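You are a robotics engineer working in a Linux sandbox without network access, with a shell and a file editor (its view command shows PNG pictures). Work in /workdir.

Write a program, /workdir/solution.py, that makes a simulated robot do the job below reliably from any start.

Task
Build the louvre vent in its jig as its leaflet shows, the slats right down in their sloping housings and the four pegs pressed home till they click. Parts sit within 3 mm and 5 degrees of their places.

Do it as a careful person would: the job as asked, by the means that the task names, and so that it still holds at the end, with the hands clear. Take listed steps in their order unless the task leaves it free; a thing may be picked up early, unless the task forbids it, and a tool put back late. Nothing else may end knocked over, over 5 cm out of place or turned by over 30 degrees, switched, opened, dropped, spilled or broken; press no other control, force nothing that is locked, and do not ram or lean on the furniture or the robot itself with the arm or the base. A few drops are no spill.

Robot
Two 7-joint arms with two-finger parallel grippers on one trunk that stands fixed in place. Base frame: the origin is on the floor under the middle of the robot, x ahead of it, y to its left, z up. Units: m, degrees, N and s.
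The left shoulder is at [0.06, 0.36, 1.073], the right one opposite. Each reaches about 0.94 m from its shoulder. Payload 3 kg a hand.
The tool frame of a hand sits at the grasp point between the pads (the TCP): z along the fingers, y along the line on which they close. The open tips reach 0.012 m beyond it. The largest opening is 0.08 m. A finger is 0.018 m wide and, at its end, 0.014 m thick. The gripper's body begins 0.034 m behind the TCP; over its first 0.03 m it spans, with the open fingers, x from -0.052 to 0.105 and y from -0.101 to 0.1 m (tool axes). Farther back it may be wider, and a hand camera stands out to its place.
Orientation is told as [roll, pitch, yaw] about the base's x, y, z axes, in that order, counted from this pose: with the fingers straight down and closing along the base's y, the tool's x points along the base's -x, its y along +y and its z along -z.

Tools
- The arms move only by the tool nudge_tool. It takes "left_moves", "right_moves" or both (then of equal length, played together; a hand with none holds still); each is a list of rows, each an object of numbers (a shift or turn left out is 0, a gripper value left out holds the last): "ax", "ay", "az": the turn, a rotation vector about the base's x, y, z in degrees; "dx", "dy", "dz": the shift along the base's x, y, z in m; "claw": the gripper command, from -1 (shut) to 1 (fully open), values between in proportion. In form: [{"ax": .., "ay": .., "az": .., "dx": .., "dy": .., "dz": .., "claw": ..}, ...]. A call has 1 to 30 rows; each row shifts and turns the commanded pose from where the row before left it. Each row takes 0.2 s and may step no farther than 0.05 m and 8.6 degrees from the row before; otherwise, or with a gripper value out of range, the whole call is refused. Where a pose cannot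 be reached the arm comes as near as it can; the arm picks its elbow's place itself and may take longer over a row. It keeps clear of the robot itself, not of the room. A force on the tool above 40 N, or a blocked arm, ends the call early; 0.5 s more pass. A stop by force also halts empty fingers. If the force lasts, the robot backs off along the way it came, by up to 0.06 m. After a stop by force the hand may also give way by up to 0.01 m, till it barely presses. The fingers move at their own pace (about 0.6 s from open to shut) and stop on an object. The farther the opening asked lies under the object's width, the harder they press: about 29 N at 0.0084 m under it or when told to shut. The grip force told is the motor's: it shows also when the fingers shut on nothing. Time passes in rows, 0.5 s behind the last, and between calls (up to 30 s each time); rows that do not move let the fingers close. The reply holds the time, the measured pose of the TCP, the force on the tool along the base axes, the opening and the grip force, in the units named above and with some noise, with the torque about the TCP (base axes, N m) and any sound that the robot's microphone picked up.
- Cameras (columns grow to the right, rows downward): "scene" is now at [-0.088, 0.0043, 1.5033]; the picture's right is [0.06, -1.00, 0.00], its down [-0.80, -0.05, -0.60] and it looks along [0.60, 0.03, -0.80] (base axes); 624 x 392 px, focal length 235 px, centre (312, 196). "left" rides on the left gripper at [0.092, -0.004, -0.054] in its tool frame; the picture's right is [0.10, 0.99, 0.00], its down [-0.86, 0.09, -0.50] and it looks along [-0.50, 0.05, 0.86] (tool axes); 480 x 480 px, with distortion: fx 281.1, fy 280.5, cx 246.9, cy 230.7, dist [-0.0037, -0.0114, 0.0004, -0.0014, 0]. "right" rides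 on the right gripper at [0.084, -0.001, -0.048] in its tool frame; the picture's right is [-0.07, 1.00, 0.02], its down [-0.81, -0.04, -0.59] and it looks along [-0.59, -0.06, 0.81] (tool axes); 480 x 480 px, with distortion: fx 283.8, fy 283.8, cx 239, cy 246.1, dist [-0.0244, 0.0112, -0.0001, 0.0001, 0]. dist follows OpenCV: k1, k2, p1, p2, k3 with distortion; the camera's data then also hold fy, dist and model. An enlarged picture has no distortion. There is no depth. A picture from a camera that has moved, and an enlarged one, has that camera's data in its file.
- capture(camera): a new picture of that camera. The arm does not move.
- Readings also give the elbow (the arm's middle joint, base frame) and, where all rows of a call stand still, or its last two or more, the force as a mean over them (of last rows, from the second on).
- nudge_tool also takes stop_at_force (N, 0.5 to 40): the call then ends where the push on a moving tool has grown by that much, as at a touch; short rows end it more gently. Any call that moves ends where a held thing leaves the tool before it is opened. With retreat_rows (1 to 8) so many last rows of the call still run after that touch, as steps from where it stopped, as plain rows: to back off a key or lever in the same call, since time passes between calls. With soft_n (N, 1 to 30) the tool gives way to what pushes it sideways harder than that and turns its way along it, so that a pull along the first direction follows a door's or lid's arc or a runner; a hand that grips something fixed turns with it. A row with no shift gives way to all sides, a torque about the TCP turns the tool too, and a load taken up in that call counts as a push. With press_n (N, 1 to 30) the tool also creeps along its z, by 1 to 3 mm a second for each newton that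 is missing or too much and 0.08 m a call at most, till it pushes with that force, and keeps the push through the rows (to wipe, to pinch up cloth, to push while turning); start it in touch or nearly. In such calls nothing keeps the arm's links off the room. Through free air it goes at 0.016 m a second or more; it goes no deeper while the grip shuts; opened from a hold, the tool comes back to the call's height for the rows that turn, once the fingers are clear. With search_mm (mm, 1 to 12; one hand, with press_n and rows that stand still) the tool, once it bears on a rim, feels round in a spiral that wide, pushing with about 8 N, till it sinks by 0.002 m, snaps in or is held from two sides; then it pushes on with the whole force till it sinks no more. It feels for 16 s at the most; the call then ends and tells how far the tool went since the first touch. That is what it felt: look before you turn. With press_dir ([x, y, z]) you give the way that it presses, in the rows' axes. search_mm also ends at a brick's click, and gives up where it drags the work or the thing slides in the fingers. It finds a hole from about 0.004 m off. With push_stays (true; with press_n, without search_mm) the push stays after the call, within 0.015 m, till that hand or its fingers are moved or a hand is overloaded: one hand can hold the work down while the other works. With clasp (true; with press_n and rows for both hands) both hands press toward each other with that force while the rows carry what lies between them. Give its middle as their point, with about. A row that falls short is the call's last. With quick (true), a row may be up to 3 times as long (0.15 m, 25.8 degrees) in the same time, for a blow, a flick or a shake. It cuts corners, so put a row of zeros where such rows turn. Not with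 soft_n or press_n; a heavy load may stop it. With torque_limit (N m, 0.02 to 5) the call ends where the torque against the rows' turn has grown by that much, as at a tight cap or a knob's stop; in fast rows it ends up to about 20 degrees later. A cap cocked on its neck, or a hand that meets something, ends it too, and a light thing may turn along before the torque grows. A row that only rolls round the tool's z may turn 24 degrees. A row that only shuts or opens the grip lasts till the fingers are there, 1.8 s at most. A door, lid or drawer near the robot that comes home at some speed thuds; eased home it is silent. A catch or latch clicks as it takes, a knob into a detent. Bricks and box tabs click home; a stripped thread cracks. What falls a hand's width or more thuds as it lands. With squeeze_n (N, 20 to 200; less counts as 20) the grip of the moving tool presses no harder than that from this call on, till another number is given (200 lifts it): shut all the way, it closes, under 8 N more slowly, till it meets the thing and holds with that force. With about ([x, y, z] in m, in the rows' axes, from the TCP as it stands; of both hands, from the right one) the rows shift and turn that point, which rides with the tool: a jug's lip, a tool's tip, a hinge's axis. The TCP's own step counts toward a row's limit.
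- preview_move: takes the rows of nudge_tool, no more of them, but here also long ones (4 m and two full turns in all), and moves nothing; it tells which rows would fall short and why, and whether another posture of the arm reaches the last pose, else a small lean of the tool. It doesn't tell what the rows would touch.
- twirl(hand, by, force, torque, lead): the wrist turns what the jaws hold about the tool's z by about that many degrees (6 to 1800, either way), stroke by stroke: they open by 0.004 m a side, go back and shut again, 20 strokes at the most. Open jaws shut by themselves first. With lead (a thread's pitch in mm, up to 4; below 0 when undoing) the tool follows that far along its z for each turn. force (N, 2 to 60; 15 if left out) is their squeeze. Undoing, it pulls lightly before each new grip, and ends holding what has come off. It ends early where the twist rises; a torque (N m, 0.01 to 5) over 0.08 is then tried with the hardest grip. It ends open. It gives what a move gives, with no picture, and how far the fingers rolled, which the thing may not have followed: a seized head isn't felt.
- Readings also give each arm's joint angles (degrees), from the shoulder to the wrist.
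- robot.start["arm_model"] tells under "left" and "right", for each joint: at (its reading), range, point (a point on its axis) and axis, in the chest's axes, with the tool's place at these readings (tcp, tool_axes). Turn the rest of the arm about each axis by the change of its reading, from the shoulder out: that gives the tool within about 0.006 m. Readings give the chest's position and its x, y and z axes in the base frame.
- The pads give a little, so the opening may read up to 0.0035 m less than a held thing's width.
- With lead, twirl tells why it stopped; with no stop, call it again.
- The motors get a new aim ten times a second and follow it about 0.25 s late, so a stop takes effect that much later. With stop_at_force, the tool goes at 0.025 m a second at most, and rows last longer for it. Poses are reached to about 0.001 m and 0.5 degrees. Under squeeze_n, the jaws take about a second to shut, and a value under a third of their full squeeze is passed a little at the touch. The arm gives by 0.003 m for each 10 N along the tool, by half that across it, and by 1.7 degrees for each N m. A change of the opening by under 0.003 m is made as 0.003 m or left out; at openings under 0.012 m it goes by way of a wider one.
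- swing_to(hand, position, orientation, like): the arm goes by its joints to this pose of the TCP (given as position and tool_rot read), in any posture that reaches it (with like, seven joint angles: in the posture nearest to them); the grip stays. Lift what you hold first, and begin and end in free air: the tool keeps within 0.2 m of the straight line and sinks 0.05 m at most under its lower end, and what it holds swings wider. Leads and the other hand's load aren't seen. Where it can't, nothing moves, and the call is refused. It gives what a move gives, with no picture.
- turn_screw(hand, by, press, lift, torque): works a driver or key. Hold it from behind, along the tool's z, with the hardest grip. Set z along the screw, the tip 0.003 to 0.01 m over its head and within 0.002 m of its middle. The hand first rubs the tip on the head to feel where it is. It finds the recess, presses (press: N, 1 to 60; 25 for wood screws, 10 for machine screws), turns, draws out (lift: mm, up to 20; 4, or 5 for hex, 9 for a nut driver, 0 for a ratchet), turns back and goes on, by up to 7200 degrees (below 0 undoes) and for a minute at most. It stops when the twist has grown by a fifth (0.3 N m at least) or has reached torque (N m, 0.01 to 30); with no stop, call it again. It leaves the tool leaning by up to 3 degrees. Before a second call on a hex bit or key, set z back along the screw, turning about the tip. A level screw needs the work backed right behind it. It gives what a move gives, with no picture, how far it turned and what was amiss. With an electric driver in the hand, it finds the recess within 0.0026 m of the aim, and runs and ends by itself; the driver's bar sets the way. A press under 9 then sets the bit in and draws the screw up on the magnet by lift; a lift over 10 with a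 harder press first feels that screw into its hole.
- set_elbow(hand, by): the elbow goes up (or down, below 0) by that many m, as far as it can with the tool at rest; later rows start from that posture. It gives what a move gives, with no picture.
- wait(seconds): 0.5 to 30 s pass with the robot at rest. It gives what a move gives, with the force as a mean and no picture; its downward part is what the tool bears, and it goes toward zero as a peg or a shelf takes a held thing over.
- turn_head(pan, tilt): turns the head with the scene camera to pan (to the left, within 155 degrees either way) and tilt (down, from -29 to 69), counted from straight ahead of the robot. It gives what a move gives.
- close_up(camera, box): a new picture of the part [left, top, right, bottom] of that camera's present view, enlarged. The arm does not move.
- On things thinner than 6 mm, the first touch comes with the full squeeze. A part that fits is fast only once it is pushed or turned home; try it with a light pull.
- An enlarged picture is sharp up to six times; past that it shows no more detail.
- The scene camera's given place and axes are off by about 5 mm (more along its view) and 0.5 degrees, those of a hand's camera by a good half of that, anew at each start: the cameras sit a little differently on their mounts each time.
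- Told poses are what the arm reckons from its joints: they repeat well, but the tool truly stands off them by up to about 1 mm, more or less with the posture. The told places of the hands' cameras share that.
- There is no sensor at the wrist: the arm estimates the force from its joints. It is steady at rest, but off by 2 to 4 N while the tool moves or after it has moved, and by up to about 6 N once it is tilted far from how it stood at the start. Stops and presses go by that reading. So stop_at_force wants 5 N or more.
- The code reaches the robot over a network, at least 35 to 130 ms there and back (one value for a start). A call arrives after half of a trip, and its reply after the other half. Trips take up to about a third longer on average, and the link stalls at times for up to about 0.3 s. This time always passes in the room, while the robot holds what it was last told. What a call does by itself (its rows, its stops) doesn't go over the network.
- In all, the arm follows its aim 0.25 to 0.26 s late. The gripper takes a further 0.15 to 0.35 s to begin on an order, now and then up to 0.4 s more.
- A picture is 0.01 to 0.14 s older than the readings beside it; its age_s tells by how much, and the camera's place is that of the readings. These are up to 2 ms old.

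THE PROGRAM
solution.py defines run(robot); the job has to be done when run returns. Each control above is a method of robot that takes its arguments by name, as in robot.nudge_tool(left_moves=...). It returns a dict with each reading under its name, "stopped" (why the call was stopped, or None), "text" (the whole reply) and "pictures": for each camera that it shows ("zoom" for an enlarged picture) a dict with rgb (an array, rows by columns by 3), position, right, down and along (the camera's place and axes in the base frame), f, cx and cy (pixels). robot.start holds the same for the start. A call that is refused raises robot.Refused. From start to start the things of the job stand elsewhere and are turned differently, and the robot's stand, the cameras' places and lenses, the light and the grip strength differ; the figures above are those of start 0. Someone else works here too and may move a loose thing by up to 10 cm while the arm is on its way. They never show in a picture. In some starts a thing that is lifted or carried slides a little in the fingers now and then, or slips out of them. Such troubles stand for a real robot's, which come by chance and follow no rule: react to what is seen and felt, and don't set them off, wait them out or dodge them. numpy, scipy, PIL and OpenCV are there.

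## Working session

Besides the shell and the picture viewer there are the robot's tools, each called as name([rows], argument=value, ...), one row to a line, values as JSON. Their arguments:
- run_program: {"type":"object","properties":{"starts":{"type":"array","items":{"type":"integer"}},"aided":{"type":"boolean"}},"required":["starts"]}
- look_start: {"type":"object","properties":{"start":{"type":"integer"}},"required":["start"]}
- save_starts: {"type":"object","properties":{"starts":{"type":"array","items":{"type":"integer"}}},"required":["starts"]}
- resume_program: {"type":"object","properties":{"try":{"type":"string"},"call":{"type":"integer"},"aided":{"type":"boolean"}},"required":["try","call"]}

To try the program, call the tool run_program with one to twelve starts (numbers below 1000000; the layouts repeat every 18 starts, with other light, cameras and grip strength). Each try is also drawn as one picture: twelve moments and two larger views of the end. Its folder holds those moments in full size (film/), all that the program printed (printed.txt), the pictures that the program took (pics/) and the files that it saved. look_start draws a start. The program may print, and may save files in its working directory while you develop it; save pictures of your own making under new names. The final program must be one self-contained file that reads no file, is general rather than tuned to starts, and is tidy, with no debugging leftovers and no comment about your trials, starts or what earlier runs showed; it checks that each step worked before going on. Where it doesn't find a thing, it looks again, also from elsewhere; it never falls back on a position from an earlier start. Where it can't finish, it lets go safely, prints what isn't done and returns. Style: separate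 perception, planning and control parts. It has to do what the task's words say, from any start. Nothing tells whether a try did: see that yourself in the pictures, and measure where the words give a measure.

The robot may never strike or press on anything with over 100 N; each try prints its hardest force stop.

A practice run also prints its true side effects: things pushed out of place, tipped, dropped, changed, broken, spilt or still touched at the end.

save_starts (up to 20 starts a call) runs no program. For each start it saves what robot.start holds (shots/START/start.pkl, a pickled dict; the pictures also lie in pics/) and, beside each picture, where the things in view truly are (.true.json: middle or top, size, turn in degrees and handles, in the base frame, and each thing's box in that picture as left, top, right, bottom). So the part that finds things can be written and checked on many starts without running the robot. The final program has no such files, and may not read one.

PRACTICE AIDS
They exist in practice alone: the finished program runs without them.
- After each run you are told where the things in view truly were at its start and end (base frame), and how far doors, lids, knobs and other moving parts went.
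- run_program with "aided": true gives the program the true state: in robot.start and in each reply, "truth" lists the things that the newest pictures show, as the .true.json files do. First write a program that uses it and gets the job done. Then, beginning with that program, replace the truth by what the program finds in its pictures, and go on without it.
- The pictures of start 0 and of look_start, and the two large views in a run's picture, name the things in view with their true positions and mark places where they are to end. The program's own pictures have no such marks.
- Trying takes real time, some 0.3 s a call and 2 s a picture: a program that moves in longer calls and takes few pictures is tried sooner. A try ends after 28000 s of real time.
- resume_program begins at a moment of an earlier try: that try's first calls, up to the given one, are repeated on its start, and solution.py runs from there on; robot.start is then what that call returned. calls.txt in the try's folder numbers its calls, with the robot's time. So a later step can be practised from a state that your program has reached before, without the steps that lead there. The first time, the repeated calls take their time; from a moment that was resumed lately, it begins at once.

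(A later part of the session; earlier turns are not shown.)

```bash
cd /workdir && wc -l dev/src/*.py dev/*.py && cat dev/build.sh dev/L
```

```text
   179 dev/src/a_geometry.py
   201 dev/src/b_shapes.py
   257 dev/src/c_perception.py
   225 dev/src/c_scene.py
    78 dev/src/d_kinematics.py
   362 dev/src/e_planning.py
   131 dev/src/f_control.py
   290 dev/src/g_job.py
    17 dev/lib.py
    32 dev/m1.py
    40 dev/m2.py
    10 dev/m3.py
    93 dev/meas.py
    13 dev/t_bench.py
    10 dev/t_cal.py
    15 dev/t_jig.py
    10 dev/t_kin.py
    13 dev/t_post.py
    24 dev/t_survey.py
    88 dev/tail.py
  2088 total
#!/bin/bash
# build.sh [final] : concatenates the sources; without "final" the logging tail is added
cd /workdir/dev; cat src/*.py > ../solution.py
[ "$1" = final ] || cat tail.py $@ >> ../solution.py
python3 -m py_compile ../solution.py && wc -l ../solution.py
#!/bin/bash
# L start [grep pattern] : newest log of that start
d=$(ls -d /workdir/runs/*_start$1* | grep -E "start$1(\$|_)" | tail -1); echo $d
grep -E "${2:-.}" $d/log.txt | sed -e 's/\.0\b//g; s/-0\([], ]\)/0\1/g; s/, / /g' | cut -c1-${W:-170}
```

```bash
cd /workdir && cat dev/src/a_geometry.py dev/src/b_shapes.py
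```

```text
"""Builds the louvre vent in its jig: two stiles, four slats, two rails, four pegs.

The file has five parts: geometry (shapes of the things), perception (finding them in pictures),
planning (grips, postures and free paths), control (moving the arms) and the job itself.
Poses are 4 x 4 matrices in the base frame, in m; shapes are drawn in mm and scaled to the kit at hand.
"""
import itertools
from collections import Counter
from dataclasses import dataclass
from functools import cached_property

import cv2
import numpy as np
from scipy.spatial.transform import Rotation

# ======================================================================================================
# Geometry
# ======================================================================================================

MM = 0.001
X, Y, Z = np.eye(3)


def frame(rotation=None, origin=(0, 0, 0)):
    pose = np.eye(4)
    if rotation is not None:
        pose[:3, :3] = rotation
    pose[:3, 3] = origin
    return pose


def shift(vector):
    return frame(None, vector)


def turn(axis, degrees):
    return frame(cv2.Rodrigues(np.asarray(axis, float) * np.radians(degrees))[0])


def twist(values):
    """The pose for three shifts and a rotation vector."""
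    return frame(cv2.Rodrigues(np.array(values[3:6], float))[0], values[:3])


def planar(values):
    """Poses for rows of x, y and a turn about z in radians."""
    poses = np.tile(np.eye(4), (len(values), 1, 1))
    poses[:, :3, :3], poses[:, :2, 3] = about_z(values[:, 2]), values[:, :2]
    return poses


def shifted(pose, vectors):
    poses = np.tile(pose, (len(vectors), 1, 1))
    poses[:, :3, 3] += vectors
    return poses


def spin(angles, first, second):
    """Rotation matrices that turn axis `first` toward axis `second`."""
    matrices = np.zeros(np.shape(angles) + (3, 3))
    matrices[..., 3 - first - second, 3 - first - second] = 1
    matrices[..., first, first] = matrices[..., second, second] = np.cos(angles)
    matrices[..., second, first] = np.sin(angles)
    matrices[..., first, second] = -np.sin(angles)
    return matrices


def about_z(angles):
    return spin(angles, 0, 1)


def about_y(angles):
    return spin(angles, 2, 0)


def inverse(pose):
    return np.linalg.inv(pose)


def apply(pose, points):
    return np.asarray(points) @ pose[:3, :3].T + pose[:3, 3]


def unit(vectors):
    return vectors / (np.linalg.norm(vectors, axis=-1, keepdims=True) + 1e-12)


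def dot(a, b):
    return (a * b).sum(-1)


def rotation_between(a, b):
    """The rotation vector, in base axes, that turns pose a like pose b."""
    return Rotation.from_matrix(b[:3, :3] @ a[:3, :3].T).as_rotvec()


def distance(a, b):
    return float(np.linalg.norm(a[:3, 3] - b[:3, 3]))


def angle(a, b):
    return float(np.degrees(np.linalg.norm(rotation_between(a, b))))


def heading(vector):
    return float(np.degrees(np.arctan2(vector[1], vector[0])))


class Boxes:
    """A set of oriented boxes."""

    def __init__(self, poses=(), halves=()):
        self.poses = np.reshape(poses, (-1, 4, 4))
        self.halves = np.reshape(halves, (-1, 3))

    @classmethod
    def spanning(cls, *corner_pairs, scale=1.0):
        pairs = np.array(corner_pairs, float) * scale
        return cls([shift(middle) for middle in pairs.mean(1)], np.abs(pairs[:, 1] - pairs[:, 0]) / 2)

    def __add__(self, other):
        return Boxes(np.concatenate([self.poses, other.poses]), np.concatenate([self.halves, other.halves]))

    def moved(self, pose):
        return Boxes(pose @ self.poses, self.halves)

    def __getitem__(self, chosen):
        return Boxes(self.poses[chosen], self.halves[chosen])

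    def near(self, point, reach):
        local = ((point - self.poses[:, :3, 3])[:, :, None] * self.poses[:, :3, :3]).sum(1)
        return self[np.linalg.norm(np.maximum(np.abs(local) - self.halves, 0), axis=1) < reach]

    def grown(self, margin):
        return Boxes(self.poses, self.halves + margin)

    def corners(self):
        local = self.halves[:, None] * np.array(list(itertools.product((-1, 1), repeat=3)))
        return local @ self.poses[:, :3, :3].transpose(0, 2, 1) + self.poses[:, None, :3, 3]

    def distance_to(self, points):
        """Signed distance from each point to the nearest box."""
        flat = np.reshape(points, (-1, 3))
        over = np.abs((flat[None] - self.poses[:, None, :3, 3]) @ self.poses[:, :3, :3]) - self.halves[:, None]
        signed = np.linalg.norm(np.maximum(over, 0), axis=2) + np.minimum(over.max(2), 0)
        return signed.min(0, initial=1.0).reshape(np.shape(points)[:-1])

    def hide(self, points, eye):
        """Which of the points lie behind a box, seen from the eye."""
        start = (points[None] - self.poses[:, None, :3, 3]) @ self.poses[:, :3, :3]
        ray = (eye - points)[None] @ self.poses[:, :3, :3] + 1e-12
        low, high = (-self.halves[:, None] - start) / ray, (self.halves[:, None] - start) / ray
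        enter, leave = np.minimum(low, high).max(2), np.maximum(low, high).min(2)
        return ((enter < leave) & (leave > 0) & (enter < 1)).any(0)

    def gaps(self, poses, others, far=0.03):
        """For each pose of these boxes, the gap to the nearest of the others (by separating axes)."""
        placed = np.reshape(poses, (-1, 1, 4, 4)) @ self.poses
        result = np.full(len(placed), far)
        centres = placed[..., :3, 3].reshape(-1, 3)
        radii = np.tile(np.linalg.norm(self.halves, axis=1), len(placed))
        for other, half in zip(others.poses, others.halves):
            local = (centres - other[:3, 3]) @ other[:3, :3]
            near = np.flatnonzero(np.linalg.norm(np.maximum(np.abs(local) - half, 0), axis=1) < radii + far)
            if not len(near):
                continue
            which, box = np.divmod(near, len(self.poses))
            own = placed[which, box, :3, :3].transpose(0, 2, 1) @ other[:3, :3]
            offset, size = local[near], self.halves[box]
            gap = np.maximum((np.abs(offset) - half - (np.abs(own) * size[..., None]).sum(1)).max(1),
                             (np.abs(dot(own, offset[:, None])) - size - np.abs(own) @ half).max(1))
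            close = gap < far
            axes = np.cross(own[close][:, :, None], np.eye(3)).reshape(-1, 9, 3)
            axes = unit(axes + 1e-9)
            reach = dot(np.abs(axes @ own[close].transpose(0, 2, 1)), size[close][:, None]) + np.abs(axes) @ half
            across = (np.abs(dot(axes, offset[close][:, None])) - reach).max(1)
            np.minimum.at(result, which[close], np.maximum(gap[close], across))
        return result

RIDGE, NOOK, CURVE = (1, 2), (2, 2), (1, 1)    # an edge shows when so many of its two faces do, from .. to
SLOPE = 40.0                                   # of the housings, in degrees from upright
HOUSING_PITCH = 33.0
STILE_X, RAIL_Y, BOARD = 69.0, 89.0, 12.0      # the seats in the jig, and the thickness of its board
BLOCK_HOLES = (-60, -20, 20, 60)
TIP = 0.012                                    # from the TCP to the fingertips
BENCH_TOP = Boxes.spanning(((-0.32, -0.237, -0.05), (0.9, 0.34, 0)))                   # in the jig's frame
BENCH_BACK = Boxes.spanning(((-0.32, 0.32, 0), (0.9, 0.36, 0.29)), ((-0.305, 0.305, 0), (-0.253, 0.335, 0.59)),
                            ((0.39, 0.11, 0), (0.9, 0.33, 0.29)))                      # board, post, next leaflet
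TRUNK = Boxes.spanning(((-0.3, -0.5, 0.6), (0.18, 0.5, 0.745)), ((-0.3, -0.12, 0.7), (-0.02, 0.12, 1.62)))


class Shape:
    """One kind of thing: points on its edges, boxes that fill it, and the ways it rests on the bench."""

    def __init__(self, name, scale, solid, period=180):
        self.name, self.unit, self.period = name, scale * MM, period
        self.solid = Boxes.spanning(*solid, scale=self.unit)
        self.core = self.solid.grown(-0.5 * MM)
        self.half = np.ptp(self.solid.corners().reshape(-1, 3), axis=0) / 2
        self.points, self.directions = np.zeros((2, 0, 3))
        self.normals, self.kinds = np.zeros((0, 2, 3)), np.zeros((0, 2))
        self.rests = [shift(-Z * self.solid.corners()[..., 2].min())]
        self.odd_rests = []

    def add(self, points, direction, normals, kind=RIDGE):
        count = len(points)
        self.points = np.vstack([self.points, np.multiply(points, self.unit)])
        self.directions = np.vstack([self.directions, np.tile(unit(direction), (count, 1))])
        self.normals = np.vstack([self.normals, np.tile(normals, (count, 1, 1))])
        self.kinds = np.vstack([self.kinds, np.tile(kind, (count, 1))])

    def line(self, start, end, normals, kind=RIDGE):
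        span = np.subtract(end, start)
        count = int(np.linalg.norm(span) ** 0.62)
        self.add(start + np.outer((np.arange(count) + 0.7) / (count + 0.4), span), span, normals, kind)

    def hole(self, centre, radius, normal=Z):
        for degrees in range(0, 360, 36):
            outward, along = turn(Z, degrees)[:3, :2].T
            self.add([centre + radius * outward], along, (normal, normal))

    def prism(self, outline, across, half_length):
        """Edges of an outline, given anticlockwise as (across, up), drawn out to both sides."""
        corners = np.array([across * a + Z * up for a, up in outline])
        axis = np.cross(across, Z)
        sides = np.roll(corners, -1, 0) - corners
        normals = unit(np.cross(sides, axis))
        for i, corner in enumerate(corners):
            kind = RIDGE if sides[i] @ normals[i - 1] < 0 else NOOK
            self.line(corner - axis * half_length, corner + axis * half_length, (normals[i - 1], normals[i]), kind)
            for end in (axis, -axis):
                self.line(corner + end * half_length, corner + sides[i] + end * half_length, (normals[i], end))

    def lathe(self, outline, facets=20):
        """Edges of an outline, given upward as (radius, height), turned about z."""
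        corners = np.array([X * radius + Z * up for radius, up in outline])
        normals = np.vstack([-Z, unit(np.cross(np.diff(corners, axis=0), -Y)), Z])
        for degrees in np.arange(facets) * 360 / facets:
            before, here, after = (turn(Z, degrees + k * 180 / facets) for k in (-1, 0, 1))
            for i, corner in enumerate(apply(here, corners)):
                if np.cross(normals[i], normals[i + 1]) @ Y < -0.5:
                    self.add([corner], here[:3, 1], apply(here, normals[i:i + 2]))
                if i and abs(normals[i, 2]) < 0.5:
                    self.line(apply(here, corners[i - 1]), corner,
                              (apply(before, normals[i]), apply(after, normals[i])), CURVE)

    def cut(self, boxes):
        """Drops the edge points that lie inside the boxes."""
        keep = boxes.distance_to(self.points) > 0
        for name in ('points', 'directions', 'normals', 'kinds'):
            setattr(self, name, getattr(self, name)[keep])

    def may_tip(self, axis, angles=(90, -90, 180)):
        for degrees in angles:
            tipped = turn(axis, degrees)
            self.odd_rests.append(shift(Z * (np.abs(tipped[2, :3]) @ self.half)) @ tipped)

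    def facing(self, eyes, chosen=slice(None)):
        """For eyes given in the shape's frame: which of the chosen edge points can show."""
        points, normals, kinds = self.points[chosen], self.normals[chosen], self.kinds[chosen]
        grazing = 0.08 * (kinds[:, 1] - 1) * np.linalg.norm(eyes, axis=-1, keepdims=True)
        faces = sum((eyes @ normals[:, i].T - dot(points, normals[:, i]) > grazing).astype(np.int8) for i in (0, 1))
        return (faces >= kinds[:, 0]) & (faces <= kinds[:, 1])


def jig_shape(scale):
    """The jig, with its origin on the bench; its y points to the leaflet."""
    fences = [(side * across, *size) for side in (1, -1) for across, *size in
              ((X, 80.5, 94.5, 60, 10), (X, 43.5, 57.5, 60, 5), (Y, 100.5, 112.5, 80, 10))]
    solid = [((-95.8, -113.8, 0), (95.8, 113.8, BOARD))]
    for across, near, far, half, height in fences:
        along = np.cross(across, Z) * half
        solid += [(across * (near + inset) - along, across * (far - inset) + along + Z * (BOARD + height - drop))
                  for inset, drop in ((0, 3), (2, 0))]
    shape = Shape('jig', scale, solid)
    shape.prism([(-95.8, 0), (95.8, 0), (95.8, BOARD), (-95.8, BOARD)], X, 113.8)
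    for across, near, far, half, height in fences:
        top = BOARD + height
        shape.prism([(near, BOARD), (far, BOARD), (far, top - 3), (far - 2, top), (near + 2, top), (near, top - 3)],
                    across, half)
    for y in (-45, 45):
        shape.hole(Y * y + Z * BOARD, 3.3)
    return shape


def stile_shape(name, scale, inward):
    """A stile along y, with its housings open toward x = inward."""
    shape = Shape(name, scale, [((-11, -100, -20), (11, 100, 0)), ((-11, -77.5, -20), (11, 77.5, 20))], 360)
    shape.prism([(-100, -20), (100, -20), (100, 0), (77.5, 0), (77.5, 20), (-77.5, 20), (-77.5, 0), (-100, 0)], Y, 11)
    across, up = turn(X, SLOPE)[:3, 1:3].T
    face, half_mouth = X * inward, Y * 4.5 / across[1]
    for k in range(4):
        mouth = face * 11 + Y * (k * HOUSING_PITCH - 63.8) + Z * 20
        floor = mouth - up * 40.75
        shape.cut(Boxes.spanning((mouth - half_mouth - X - Z, mouth + half_mouth + X + Z), scale=shape.unit))
        shape.line(mouth - face * 12 - half_mouth, mouth - face * 12 + half_mouth, (Z, Z))
        shape.line(floor - across * 4.5, floor + across * 4.5, (face, face))
        for side in (1, -1):
            lip = mouth + side * half_mouth
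            shape.line(lip, lip - face * 12, (Z, Z))
            shape.line(lip, floor + side * across * 4.5, (face, face))
    for end in (1, -1):
        shape.hole(Y * end * RAIL_Y, 4.25)
        shape.hole(Y * end * RAIL_Y - Z * 20, 4.25, -Z)
    shape.may_tip(Y)
    return shape


def rail_shape(scale):
    shape = Shape('rail', scale, [((-80, -11, 0), (80, 11, 20)), ((-57.5, -11, -20), (57.5, 11, 20))])
    shape.prism([(-57.5, -20), (57.5, -20), (57.5, 0), (80, 0), (80, 20), (-80, 20), (-80, 0), (-57.5, 0)], X, 11)
    for end in (1, -1):
        shape.hole(X * end * STILE_X + Z * 20, 4.3)
        shape.hole(X * end * STILE_X, 4.3, -Z)
    shape.may_tip(X)
    return shape


def slat_shape(scale):
    shape = Shape('slat', scale, [((-69, -4, -18.5), (69, 4, 18.5))])
    shape.prism([(-3.85, -18.35), (3.85, -18.35), (3.85, 18.35), (-3.85, 18.35)], Y, 68.85)
    shape.rests = [shift(Z * 5 * shape.unit) @ shape.rests[0]]
    shape.may_tip(X, (90,))
    return shape


def peg_shape(scale):
    """A peg along z, head up."""
    shape = Shape('peg', scale, [((-7, -7, 11), (7, 7, 25)), ((-4, -4, -25), (4, 4, 11))], 360)
    shape.lathe([(2.4, -25), (4, -20), (4, 11), (7, 11), (7, 23), (5.5, 25)])
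    core = Boxes.spanning(((-4.8, -4.8, 11.3), (4.8, 4.8, 23)), ((-2.7, -2.7, -20), (2.7, 2.7, 12)), scale=shape.unit)
    shape.core = core + core.moved(turn(Z, 30)) + core.moved(turn(Z, 60))
    shape.rests = [shift(Z * 5.9 * shape.unit) @ turn(Y, 84.5)]
    shape.may_tip(X, (180,))
    return shape


def block_shape(scale):
    """The block with four holes that pegs can stand in."""
    shape = Shape('block', scale, [((-75, -13, -19), (75, 13, 19))])
    shape.prism([(-13, -19), (13, -19), (13, 19), (-13, 19)], Y, 75)
    for x in BLOCK_HOLES:
        shape.hole(X * x + Z * 19, 4.6)
    return shape


def leaflet_shape(half_length):
    """The leaflet leaning on its stand, with its origin in the middle of its foot."""
    shape = Shape('leaflet', 1.0, [((-half_length, 0, 0), (half_length, 20, 320))])
    lean = turn(X, -30)
    shape.solid, shape.core = shape.solid.grown(2.5 * MM).moved(lean), shape.core.moved(lean)
    face = (-lean[:3, 1], -lean[:3, 1])
    for end in (X, -X):
        shape.line(end * 110, end * half_length, face)
        shape.line(end * half_length, end * half_length + lean[:3, 2] * 200, face)
    return shape


def joined_shape(members):
    """One shape from pairs of a shape and its pose."""
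    whole = Shape('assembly', 1.0, [(-Z, Z)])
    whole.core = sum((shape.core.moved(pose) for shape, pose in members), Boxes())
    whole.points = np.vstack([apply(pose, shape.points) for shape, pose in members])
    whole.directions = np.vstack([shape.directions @ pose[:3, :3].T for shape, pose in members])
    whole.normals = np.vstack([shape.normals @ pose[:3, :3].T for shape, pose in members])
    whole.kinds = np.vstack([shape.kinds for shape, _ in members])
    return whole


def hand_boxes(opening, camera):
    """The gripper with its camera, in the tool frame."""
    half = opening / MM / 2
    spans = [((-22, -92, -41), (22, 92, -34)), ((-32, -101, -100), (32, 101, -41)), ((-52, -30, -100), (0, 30, -45)),
             ((30, -18, -110), (105, 18, -62)), ((-48, -48, -170), (48, 48, -100))]
    for side in (1, -1):
        spans += [((-width, side * half, back), (width, side * (half + thickness), front))
                  for width, thickness, back, front in ((9, 14.5, -6, TIP / MM), (9, 19, -12, -6), (11, 27, -36, -12))]
    return Boxes.spanning(*spans, scale=MM) + Boxes.spanning(((-22, -22, -30), (22, 22, 4)), scale=MM).moved(camera)
```

```bash
cd /workdir && cat dev/src/c_perception.py dev/src/c_scene.py
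```

```text
# ======================================================================================================
# Perception
# ======================================================================================================

class View:
    """An undistorted picture with its camera; `mount` corrects the place that was told for the camera."""

    BINS = 8

    def __init__(self, picture, mount=np.eye(4)):
        axes = Rotation.from_matrix(np.transpose([picture['right'], picture['down'], picture['along']]))
        self.told = frame(axes.as_matrix(), picture['position'])
        self.pose = self.told @ mount
        self.f, self.centre = picture['f'], np.array([picture['cx'], picture['cy']]) - 0.5
        self.image = cv2.GaussianBlur(np.asarray(picture['rgb'], np.float32), (0, 0), 0.7)
        self.size = np.array(self.image.shape[1::-1])

    @classmethod
    def joined(cls, pictures, mount):
        """One view from enlarged tiles of a camera at rest."""
        first = pictures[0]
        height, width = first['rgb'].shape[:2]
        centres = np.array([(p['cx'], p['cy']) for p in pictures])
        cx, cy = centres.max(0)
        size = np.ceil(np.ptp(centres, axis=0)).astype(int) + (width, height)
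        canvas = np.zeros((size[1], size[0], 3), np.uint8)
        for tile in pictures:
            move = np.array([[1, 0, cx - tile['cx']], [0, 1, cy - tile['cy']]])
            cv2.warpAffine(np.ascontiguousarray(tile['rgb']), move, tuple(size), canvas,
                           cv2.INTER_LINEAR, cv2.BORDER_TRANSPARENT)
        return cls({**first, 'rgb': canvas, 'cx': cx, 'cy': cy}, mount)

    @property
    def eye(self):
        return self.pose[:3, 3]

    def project(self, points):
        local = (points - self.eye) @ self.pose[:3, :3]
        return self.centre + self.f * local[..., :2] / np.maximum(local[..., 2:], 1e-3)

    def contains(self, pixels, border=0):
        return ((pixels >= border) & (pixels <= self.size - 1 - border)).all(-1)

    def sample(self, layer, points):
        """The values of a layer of the picture at points of the room; nan where they are out of view."""
        pixels = self.project(points)
        nearest = np.clip(np.rint(pixels), 0, self.size - 1).astype(int)
        return np.where(self.contains(pixels), layer[nearest[..., 1], nearest[..., 0]], np.nan)

    def pixel_size(self, point):
        return np.linalg.norm(point - self.eye) / self.f

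    @cached_property
    def greenness(self):
        smooth = cv2.GaussianBlur(self.image, (0, 0), 1.0) + 8
        return np.log(smooth[..., 1] / smooth[..., 0])

    @cached_property
    def gradient(self):
        """Strength and direction of the colour gradient."""
        dx, dy = (cv2.Sobel(self.image, cv2.CV_32F, *order, scale=1 / 8) for order in ((1, 0), (0, 1)))
        xx, yy, xy = (np.einsum('ijk,ijk->ij', a, b) for a, b in ((dx, dx), (dy, dy), (dx, dy)))
        return np.sqrt(np.hypot(xx - yy, 2 * xy)), np.arctan2(2 * xy, xx - yy) / 2

    @cached_property
    def grain(self):
        """The gradient that noise and texture alone give."""
        strength = self.gradient[0][::3, ::3]
        return max(0.35, float(np.percentile(strength[strength > 0], 35)))

    @cached_property
    def edge_distance(self):
        """For each direction, the distance in pixels to the nearest edge that runs that way."""
        strength, direction = self.gradient
        level = np.minimum(strength / self.grain, 300) * 100
        edges = cv2.Canny((level * np.cos(direction)).astype(np.int16), (level * np.sin(direction)).astype(np.int16),
                          350, 650, L2gradient=True) > 0
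        rows, columns = np.nonzero(edges)
        running = (direction[rows, columns] / np.pi + 0.5) * self.BINS
        layers = np.ones((self.BINS,) + edges.shape, np.uint8)
        for spill in (-0.3, 0.3):
            layers[np.rint(running + spill).astype(int) % self.BINS, rows, columns] = 0
        return np.stack([cv2.distanceTransform(layer, cv2.DIST_L2, 3) for layer in layers])

    def edges_across(self, pixels, normals, reach):
        """Looks along each normal: the offsets of the gradient's peaks, and how clear they are (0 for no peak)."""
        steps = np.arange(-reach - 1, reach + 1.01, 0.5)
        along = normals[:, ::-1] * (1, -1)
        profile = 0
        for aside in (-1.6, -0.8, 0, 0.8, 1.6):
            grid = ((pixels + along * aside)[:, None] + normals[:, None] * steps[:, None]).astype(np.float32)
            profile = profile + cv2.remap(self.image, grid, None, cv2.INTER_CUBIC, None, cv2.BORDER_REPLICATE) / 5
        slope = np.linalg.norm(profile[:, 2:] - profile[:, :-2], axis=2) / self.grain
        before, here, after = slope[:, :-2], slope[:, 1:-1], slope[:, 2:]
        offsets = steps[2:-2] + 0.25 * np.clip((before - after) / (before - 2 * here + after - 1e-6), -1, 1)
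        return offsets, (here > before) * (here >= after) * np.clip((here - 2) / 4, 0, 1)


@dataclass
class Sighting:
    """A shape fitted to a view: `score` is the share of its edges that were found where they belong."""
    shape: Shape
    pose: np.ndarray
    score: float = 0.0
    shown: np.ndarray = ()


def best_of(sightings):
    return max(sightings, key=lambda seen: seen.score)


def doubt(x, y, z, tilt, spin):
    """How far a pose may be off: three shifts in mm, its tilt and its turn about z in degrees."""
    return np.r_[np.multiply((x, y, z), MM), np.radians((tilt, tilt, spin))]


def shown_edges(view, shape, pose, cover):
    """Indices of the edge points that the view should show, with the boxes of `cover` in the way."""
    eye = apply(inverse(pose), view.eye)
    end_on = np.abs(dot(shape.directions, unit(eye - shape.points))) > 0.96
    shown = np.flatnonzero(shape.facing(eye) & ~end_on & view.contains(view.project(apply(pose, shape.points)), 4))
    shown = shown[~shape.core.hide(shape.points[shown], eye)]
    return shown[~cover.hide(apply(pose, shape.points[shown]), view.eye)]


def rough_scores(view, shape, chosen, poses, tolerance):
    """For many poses: how near the chosen edge points come to edges of the picture, from 0 to 1."""
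    points, directions = shape.points[chosen].T.astype(np.float32), shape.directions[chosen].T.astype(np.float32)
    scores = []
    for batch in np.array_split(inverse(view.pose) @ poses, len(poses) // 1000 + 1):
        axes, origins = batch[:, :3, :3].astype(np.float32), batch[:, :3, 3:].astype(np.float32)
        x, y, depth = (axes @ points + origins).transpose(1, 0, 2)
        dx, dy, dz = (axes @ directions).transpose(1, 0, 2)
        x, y = x / depth, y / depth
        running = np.rint(np.arctan2(dy - y * dz, dx - x * dz) * (View.BINS / np.pi)).astype(int) % View.BINS
        column, row = (np.clip(v * view.f + (view.centre[i] + 0.5), 0, view.size[i] - 1).astype(int)
                       for i, v in enumerate((x, y)))
        near = np.maximum(0, 1 - view.edge_distance[running, row, column] * np.abs(depth) / (view.f * tolerance))
        facing = shape.facing(-(axes * origins).sum(1), chosen)
        scores.append((near * facing).sum(1) / (facing.sum(1) + 2))
    return np.concatenate(scores)


def thinned(indices, count):
    return indices[np.unique(np.linspace(0, len(indices) - 1, count).astype(int))]


def edge_misfit(view, shape, pose, shown, width):
    """Per edge point: pixels to the picture's edge, weight of that match, and pixels gained per m of its motion."""
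    local = apply(inverse(view.pose) @ pose, shape.points[shown])
    directions = shape.directions[shown] @ (pose[:3, :3].T @ view.pose[:3, :3])
    rays = local[:, :2] / local[:, 2:]
    normals = unit(directions[:, :2] - rays * directions[:, 2:])[:, ::-1] * (1, -1)
    offsets, clarity = view.edges_across(rays * view.f + view.centre, normals, np.ceil(width))
    quality = clarity * np.maximum(0, 1 - (offsets / width) ** 2) ** 2
    best = np.arange(len(shown)), quality.argmax(1)
    gain = np.column_stack([normals, -dot(normals, rays)]) * view.f / local[:, 2:]
    return offsets[best], quality[best], gain @ view.pose[:3, :3].T


def motion_gain(gain, points, about):
    """Pixels gained per unit of a twist in the frame `about`."""
    gain = gain @ about[:3, :3]
    return np.hstack([gain, np.cross(apply(inverse(about), points), gain)])


def locate(view, shape, guess, doubts, cover=Boxes(), about=None):
    """Fits a shape near a guessed pose. The doubts count in the frame `about` (upright at the guess, if left out)."""
    about = shift(guess[:3, 3]) if about is None else about
    carried = inverse(about) @ guess
    shown = shown_edges(view, shape, guess, cover)
    if len(shown) < 8:
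        return Sighting(shape, guess)
    pixel = view.pixel_size(apply(guess, shape.points[shown].mean(0)))
    lever = np.linalg.norm(apply(carried, shape.points[shown])[:, :2], axis=1).mean()
    state, spread = np.zeros(6), 2 * doubts[[0, 1, 5]] * (1, 1, lever)
    while spread.max() > 2 * pixel:
        step = max(spread.max() / 5, pixel)
        grid = np.stack(np.meshgrid(*(np.arange(-n, n + 1) * step for n in np.rint(spread / step))), -1)
        grid = grid.reshape(-1, 3) / (1, 1, lever) + state[[0, 1, 5]]
        scores = rough_scores(view, shape, thinned(shown, 90), about @ planar(grid) @ carried, 1.2 * step + 1.5 * pixel)
        state[[0, 1, 5]] = grid[np.argmax(scores - 0.004 * ((grid / doubts[[0, 1, 5]]) ** 2).sum(1))]
        spread = np.minimum(spread, 1.5 * step)
    for width in (5, 4, 3, 2.2, 1.6, 1.6):
        pose = about @ twist(state) @ carried
        shown = shown_edges(view, shape, pose, cover) if width in (5, 2.2) else shown
        if len(shown) < 8:
            return Sighting(shape, guess)
        misfit, weight, gain = edge_misfit(view, shape, pose, shown, width)
        rows = motion_gain(gain, apply(pose, shape.points[shown]), about @ shift(state[:3])) * doubts
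        weighted = rows.T * weight / (0.4 * width) ** 2
        state += doubts * np.linalg.solve(weighted @ rows + np.eye(6), weighted @ misfit - state / doubts)
    return Sighting(shape, about @ twist(state) @ carried, weight.sum() / (len(shown) + 3), shown)


def distinct(poses, scores, count, gap, period):
    """Indices of the best poses that differ from one another."""
    order, chosen = np.argsort(-scores)[:3000], []
    while len(order) and len(chosen) < count:
        best = poses[order[0]]
        chosen.append(order[0])
        alike = (np.einsum('ijk,jk->i', poses[order, :3, :3], best[:3, :3]) - 1) / 2
        order = order[(np.linalg.norm(poses[order, :3, 3] - best[:3, 3], axis=1) > gap)
                      | ((alike if period == 360 else np.abs(alike)) < 0.9)]
    return chosen


def search(view, shape, rest, spots, step, green, count, doubts, cover=Boxes()):
    """Tries a resting shape at spots of the bench, turned every way, where the picture is less green than `green`."""
    middles, sizes = shape.solid.poses[:, :3, 3], shape.solid.halves
    longest = np.eye(3)[shape.half.argmax()]
    spine = np.vstack([middles + k * longest * sizes for k in (0, -0.8, 0.8, -0.4, 0.4)])
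    spots = spots[view.sample(view.greenness, spots + rest[:3, 3]) < green]
    poses = []
    for degrees in np.arange(0, shape.period, np.degrees(1.3 * step / shape.half.max())):
        turned = turn(Z, degrees) @ rest
        wooden = view.sample(view.greenness, spots[:, None] + apply(turned, thinned(spine, 10))) < green
        poses.append(shifted(turned, spots[wooden.mean(1) > 0.75]))
    poses = np.concatenate(poses)
    if not len(poses):
        return []
    edges = np.arange(len(shape.points))
    if (shape.kinds[:, 1] == 2).all():
        edges = thinned(edges[(shape.normals @ rest[2, :3]).max(1) > -0.1], 110)
    scores = rough_scores(view, shape, edges, poses, step + 1.5 * view.pixel_size(spots.mean(0)))
    return [locate(view, shape, poses[i], doubts, cover) for i in distinct(poses, scores, count, 2.2 * step, shape.period)]


def calibrate(views, jig, scale, doubts, mount_doubts):
    """Fits the jig's pose and scale (seven doubts) and the camera's mount to views of one camera.

    Returns the pose, the scale, the mount and the middling score of the views.
    """
    sigma = np.r_[doubts, mount_doubts, np.tile(doubt(0.35, 0.35, 0.35, 0.05, 0.05), len(views))]
    state, owns = np.zeros(len(sigma)), [slice(13 + 6 * i, 19 + 6 * i) for i in range(len(views))]
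    for slack, heights in ((6, range(-20, 21, 5)), (4, (-4, 0, 4)), (2, (0,)), (1, (0,))):
        shape, pose = jig_shape(scale * (1 + state[6])), jig @ twist(state[:6])
        matrix, pull, sightings = np.eye(len(sigma)), -state / sigma, []
        for view, own in zip(views, owns):
            view.pose = view.told @ twist(state[7:13] + state[own])
            spread = doubt(slack * 1.5, slack * 1.5, slack, slack / 12, slack / 5)
            sightings.append(best_of(locate(view, shape, shift(Z * h * MM) @ pose, spread) for h in heights))
        for view, own, seen in zip(views, owns, sightings):
            if seen.score < max(0.35, best_of(sightings).score - 0.17):
                continue
            misfit, weight, gain = edge_misfit(view, shape, seen.pose, seen.shown, 2.0)
            points = apply(pose, shape.points[seen.shown])
            misfit += dot(gain, apply(seen.pose, shape.points[seen.shown]) - points)
            rows = np.zeros((len(points), len(sigma)))
            rows[:, :6], rows[:, 6] = motion_gain(gain, points, pose), dot(gain, points - pose[:3, 3])
            rows[:, 7:13] = rows[:, own] = -motion_gain(gain, points, view.pose)
            weighted = (rows * sigma).T * weight / 0.7 ** 2
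            matrix, pull = matrix + weighted @ (rows * sigma), pull + weighted @ misfit
        state += sigma * np.linalg.solve(matrix, pull)
    return jig @ twist(state[:6]), scale * (1 + state[6]), twist(state[7:13]), np.median([s.score for s in sightings])


@dataclass(eq=False)
class Thing:
    shape: Shape
    pose: np.ndarray

    @property
    def solid(self):
        return self.shape.solid.moved(self.pose)


@dataclass(eq=False)
class Seat:
    """A part's place in the jig's frame. It comes in against `way`, and meets its mates `depth` before the end."""
    name: str
    shape: Shape
    pose: np.ndarray
    way: np.ndarray
    depth: float
    open_side: np.ndarray
    mates: tuple = ()
    thing: Thing = None
    done: bool = False

    def twins(self):
        """The poses of the part that are as good as one another, as turns in its own frame."""
        if self.shape.name == 'peg':
            return [turn(Z, degrees) for degrees in range(0, 360, 30)]
        return [turn(Z, degrees) for degrees in range(0, 360, self.shape.period)]

    def misfit(self, pose):
        """How far a part at this pose stands out of the seat, and how far beside it, at its worst corner."""
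        off = inverse(self.pose) @ pose
        if self.shape.name == 'peg':
            corners = np.outer((1, -1), Z * self.shape.half)
        else:
            corners = Boxes(np.eye(4), self.shape.half).corners()[0]
            off = min((off @ twin for twin in self.twins()), key=lambda p: angle(p, np.eye(4)))
        moves = (apply(off, corners) - corners) @ self.pose[:3, :3].T
        out = moves @ self.way
        return float(np.abs(out).max()), float(np.linalg.norm(moves - np.outer(out, self.way), axis=1).max())


def vent_seats(scale):
    """The seats, in the leaflet's steps: stiles, slats, rails, pegs."""
    u = scale * MM
    slat, rail, peg = slat_shape(scale), rail_shape(scale), peg_shape(scale)
    slope = turn(X, SLOPE)
    sides, ends = (('left', -1), ('right', 1)), (('back', 1), ('front', -1))

    def at(x, y, z):
        return shift(np.array((x, y, BOARD + z)) * u)

    stiles = [Seat(f'{side} stile', stile_shape(f'{side} stile', scale, -x), at(x * STILE_X, 0, 20), Z, 10 * u, X * x)
              for side, x in sides]
    slats = [Seat(f'slat {k + 1}', slat, at(0, k * HOUSING_PITCH - 49.5, 23) @ slope, slope[:3, 2], 44.5 * u,
                  slope[:3, 1], stiles) for k in (3, 2, 1, 0)]
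    rails = [Seat(f'{end} rail', rail, at(0, y * RAIL_Y, 20), Z, 20 * u, Y * y, stiles) for end, y in ends]
    pegs = [Seat(f'{end} {side} peg', peg, at(x * STILE_X, y * RAIL_Y, 29), Z, 36 * u, X * 0, [under])
            for (end, y), under in zip(ends, rails) for side, x in sides[::-1]]
    return [stiles, *([seat] for seat in slats), rails, pegs]


class Bench:
    """What is known of the bench: the jig, its seats, the loose parts and whatever else is in the way."""

    SURE, LIKELY = 0.8, 0.68

    def __init__(self, jig, scale):
        self.fixtures, self.loose, self.clutter, self.mistaken = {}, [], Boxes(), []
        self.set_jig(jig, scale)

    def set_jig(self, pose, scale):
        self.jig, self.scale = Thing(jig_shape(scale), pose), scale
        self.steps = vent_seats(scale)
        self.seats = sum(self.steps, [])

    def placed(self):
        return [seat.thing for seat in self.seats if seat.thing]

    def things(self, without=()):
        return [t for t in (self.jig, *self.fixtures.values(), *self.loose, *self.placed()) if t not in without]

    def solids(self, without=()):
        return sum((thing.solid for thing in self.things(without)), Boxes())

    def cover(self, without=()):
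        return sum((thing.shape.core.moved(thing.pose) for thing in self.things(without)), Boxes())

    def tall(self):
        leaflet = self.fixtures.get('leaflet')
        return BENCH_BACK.moved(self.jig.pose) + TRUNK + (leaflet.solid if leaflet else Boxes())

    def obstacles(self, without=()):
        return self.solids(without) + self.clutter + self.tall()

    def grid(self, step, far=0.38):
        """Points on the bench within the arms' range, in the jig's frame."""
        return np.stack(np.meshgrid(np.arange(-0.32, far, step), np.arange(-0.23, 0.24, step), 0.0), -1)[:, :, 0]

    def missing(self):
        """How many parts of each shape haven't been found."""
        wanted = Counter(seat.shape for seat in self.seats if not seat.thing)
        return wanted - Counter(thing.shape for thing in self.loose)

    def green_limit(self, view):
        """The greenness that tells the bench's top from wood in this picture."""
        return np.nanpercentile(view.sample(view.greenness, apply(self.jig.pose, self.grid(0.01))), 85) - 0.09

    def find_leaflet(self, view):
        """Fits the leaflet; if it isn't made out, a long one is taken to stand right behind the jig."""
        guess = self.jig.pose @ shift(Y * (self.jig.shape.half[1] + 6 * MM))
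        seen = max((locate(view, leaflet_shape(half), guess, doubt(22, 7, 0.5, 0.4, 1.5), about=guess)
                    for half in range(188, 228, 3)), key=lambda s: s.score)
        if seen.score < 0.55:
            seen = Sighting(leaflet_shape(235), guess @ shift(-6 * MM * Y))
        self.fixtures['leaflet'] = Thing(seen.shape, seen.pose)

    def check(self, view, thing, hand=Boxes(), slack=4):
        """Looks for a loose thing where it was."""
        lively = thing.shape.name == 'slat'
        doubts = doubt(slack, slack, 3 if lively else 0.8, 2 if lively else 0.6, slack * 0.04 / thing.shape.half.max())
        return locate(view, thing.shape, thing.pose, doubts, self.cover([thing]) + hand)

    def take_in(self, view, hand=Boxes(), tipped=False):
        """Forgets loose parts that are gone from their places, and searches the view for all that are missing."""
        for thing in list(self.loose):
            seen = self.check(view, thing, hand)
            if seen.score > self.LIKELY:
                thing.pose = seen.pose
            elif len(seen.shown) > 20:
                self.loose.remove(thing)
        shapes = list(self.missing()) + ([] if 'block' in self.fixtures else [block_shape(self.scale)])
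        for group in ([s for s in shapes if s.name != 'peg'], [s for s in shapes if s.name == 'peg']):
            found = [seen for shape in group for seen in self.candidates(view, shape, hand, tipped)]
            self.accept([seen for seen in found if seen.score > self.SURE])
            again = [self.check(view, Thing(seen.shape, seen.pose), hand, 1) for seen in found
                     if seen.score > 0.5 and self.has_room_for(seen)]
            self.accept([seen for seen in again if seen.score > self.LIKELY])

    def candidates(self, view, shape, hand, tipped):
        step, count = {'peg': (3 * MM, 24), 'slat': (4 * MM, 20)}.get(shape.name, (5 * MM, 10))
        cover, green = self.cover() + hand, self.green_limit(view)
        spots = apply(self.jig.pose, self.grid(step).reshape(-1, 3))
        spots = spots[view.contains(view.project(spots))]
        spots[self.jig.solid.distance_to(spots + Z * MM) < 0, 2] += BOARD * shape.unit
        found = []
        for rest in shape.rests + shape.odd_rests * tipped:
            free = spots[view.sample(view.greenness, spots + rest[:3, 3]) < green]
            free = free[~cover.hide(free + rest[:3, 3], view.eye)]
            found += search(view, shape, rest, free, step, green, count, doubt(3, 3, 1.5, 0.5, 3), cover)
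        if shape.name == 'peg' and 'block' in self.fixtures:
            holes = [self.fixtures['block'].pose @ shift((X * x + Z * 8) * shape.unit) for x in BLOCK_HOLES]
            found += [locate(view, shape, hole, doubt(1, 1, 1.5, 1, 1), cover) for hole in holes]
        return found

    def has_room_for(self, seen):
        """Whether one more of its kind is wanted, and nothing else is where it was seen."""
        wanted = 'block' not in self.fixtures if seen.shape.name == 'block' else self.missing()[seen.shape]
        return (wanted and all(distance(seen.pose, wrong.pose) > 0.01 or wrong.shape is not seen.shape
                               for wrong in self.mistaken)
                and seen.shape.solid.gaps(seen.pose, self.solids())[0] > -3 * MM)

    def accept(self, sightings):
        for seen in sorted(sightings, key=lambda s: -s.score):
            if not self.has_room_for(seen):
                continue
            if seen.shape.name == 'block':
                self.fixtures['block'] = Thing(seen.shape, seen.pose)
            else:
                self.loose.append(Thing(seen.shape, seen.pose))

    def map_clutter(self, view):
        """Boxes round whatever else stands beyond the jig (the slats' rack, other kits), as high as it can be."""
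        step = 6 * MM
        cells = self.grid(step, 0.46)
        points, green = apply(self.jig.pose, cells), self.green_limit(view)
        known = self.solids().grown(3 * MM).hide(points.reshape(-1, 3) + Z * MM, view.eye).reshape(cells.shape[:2])
        filled, heights = ~known & (cells[..., 0] > 0.11) & (cells[..., 1] < 0.12), np.zeros(known.shape)
        for low, high in ((0, 0), (0.004, 0.012), (0.012, 0.018), (0.02, 0.04), (0.04, 0.06)):
            filled &= view.sample(view.greenness, points + Z * low) < green
            filled &= (cells[..., 0] > 0.31) | (high < 0.02)
            heights[filled] = high
        spans = []
        for row, levels in zip(cells.transpose(1, 0, 2), heights.T):
            for height, run in itertools.groupby(zip(levels, row), key=lambda cell: cell[0]):
                run = [cell for _, cell in run]
                if height:
                    spans.append((run[0] - (X + Y) * step / 2, run[-1] + (X + Y) * step / 2 + Z * height))
        self.clutter = Boxes.spanning(*spans).moved(self.jig.pose) if spans else Boxes()

    def anchor(self, view, cover, without=()):
        """Sets a hand camera's view right by the jig and the parts in it. Returns where the arm takes the room to be."""
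        home = inverse(self.jig.pose)
        members = [self.jig] + [thing for thing in self.placed() if thing not in without]
        whole = joined_shape([(thing.shape, home @ thing.pose) for thing in members])
        seen = locate(view, whole, self.jig.pose, doubt(1.2, 1.2, 1.0, 0.15, 0.15),
                      cover + self.cover([*members, *without]), about=shift(view.eye))
        if seen.score < 0.35:
            return np.eye(4)
        drift = seen.pose @ home
        view.pose = inverse(drift) @ view.pose
        return drift

    def play_of(self, seat, view, cover):
        """Measures the seat's mates again, and returns the shift that their play gives the seat."""
        shifts = []
        for mate in seat.mates:
            seen = locate(view, mate.shape, mate.thing.pose, doubt(0.4, 0.4, 0.2, 0.1, 0.2),
                          cover + self.cover([mate.thing]))
            if seen.score > 0.5:
                mate.thing.pose = seen.pose
            shifts.append((mate.thing.pose - self.jig.pose @ mate.pose)[:3, 3])
        return shift(np.mean(shifts, 0) * (1, 1, 0)) if shifts else np.eye(4)


def find_jig(view, height):
    """Likely poses of the jig on a bench of about this height, best first."""
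    spots = np.stack(np.meshgrid(np.arange(0.3, 0.9, 0.01), np.arange(-0.6, 0.6, 0.01), height), -1).reshape(-1, 3)
    green = np.nanpercentile(view.sample(view.greenness, spots), 93) - 0.12
    found = [seen for scale in (0.97, 1.03)
             for seen in search(view, jig_shape(scale), np.eye(4), spots, 0.01, green, 5, doubt(6, 6, 0.1, 0.1, 3))]
    poses = np.reshape([seen.pose @ turn(Z, 180 * (seen.pose[0, 0] < 0)) for seen in found], (-1, 4, 4))
    return poses[distinct(poses, np.array([seen.score for seen in found]), 3, 0.03, 180)]
```

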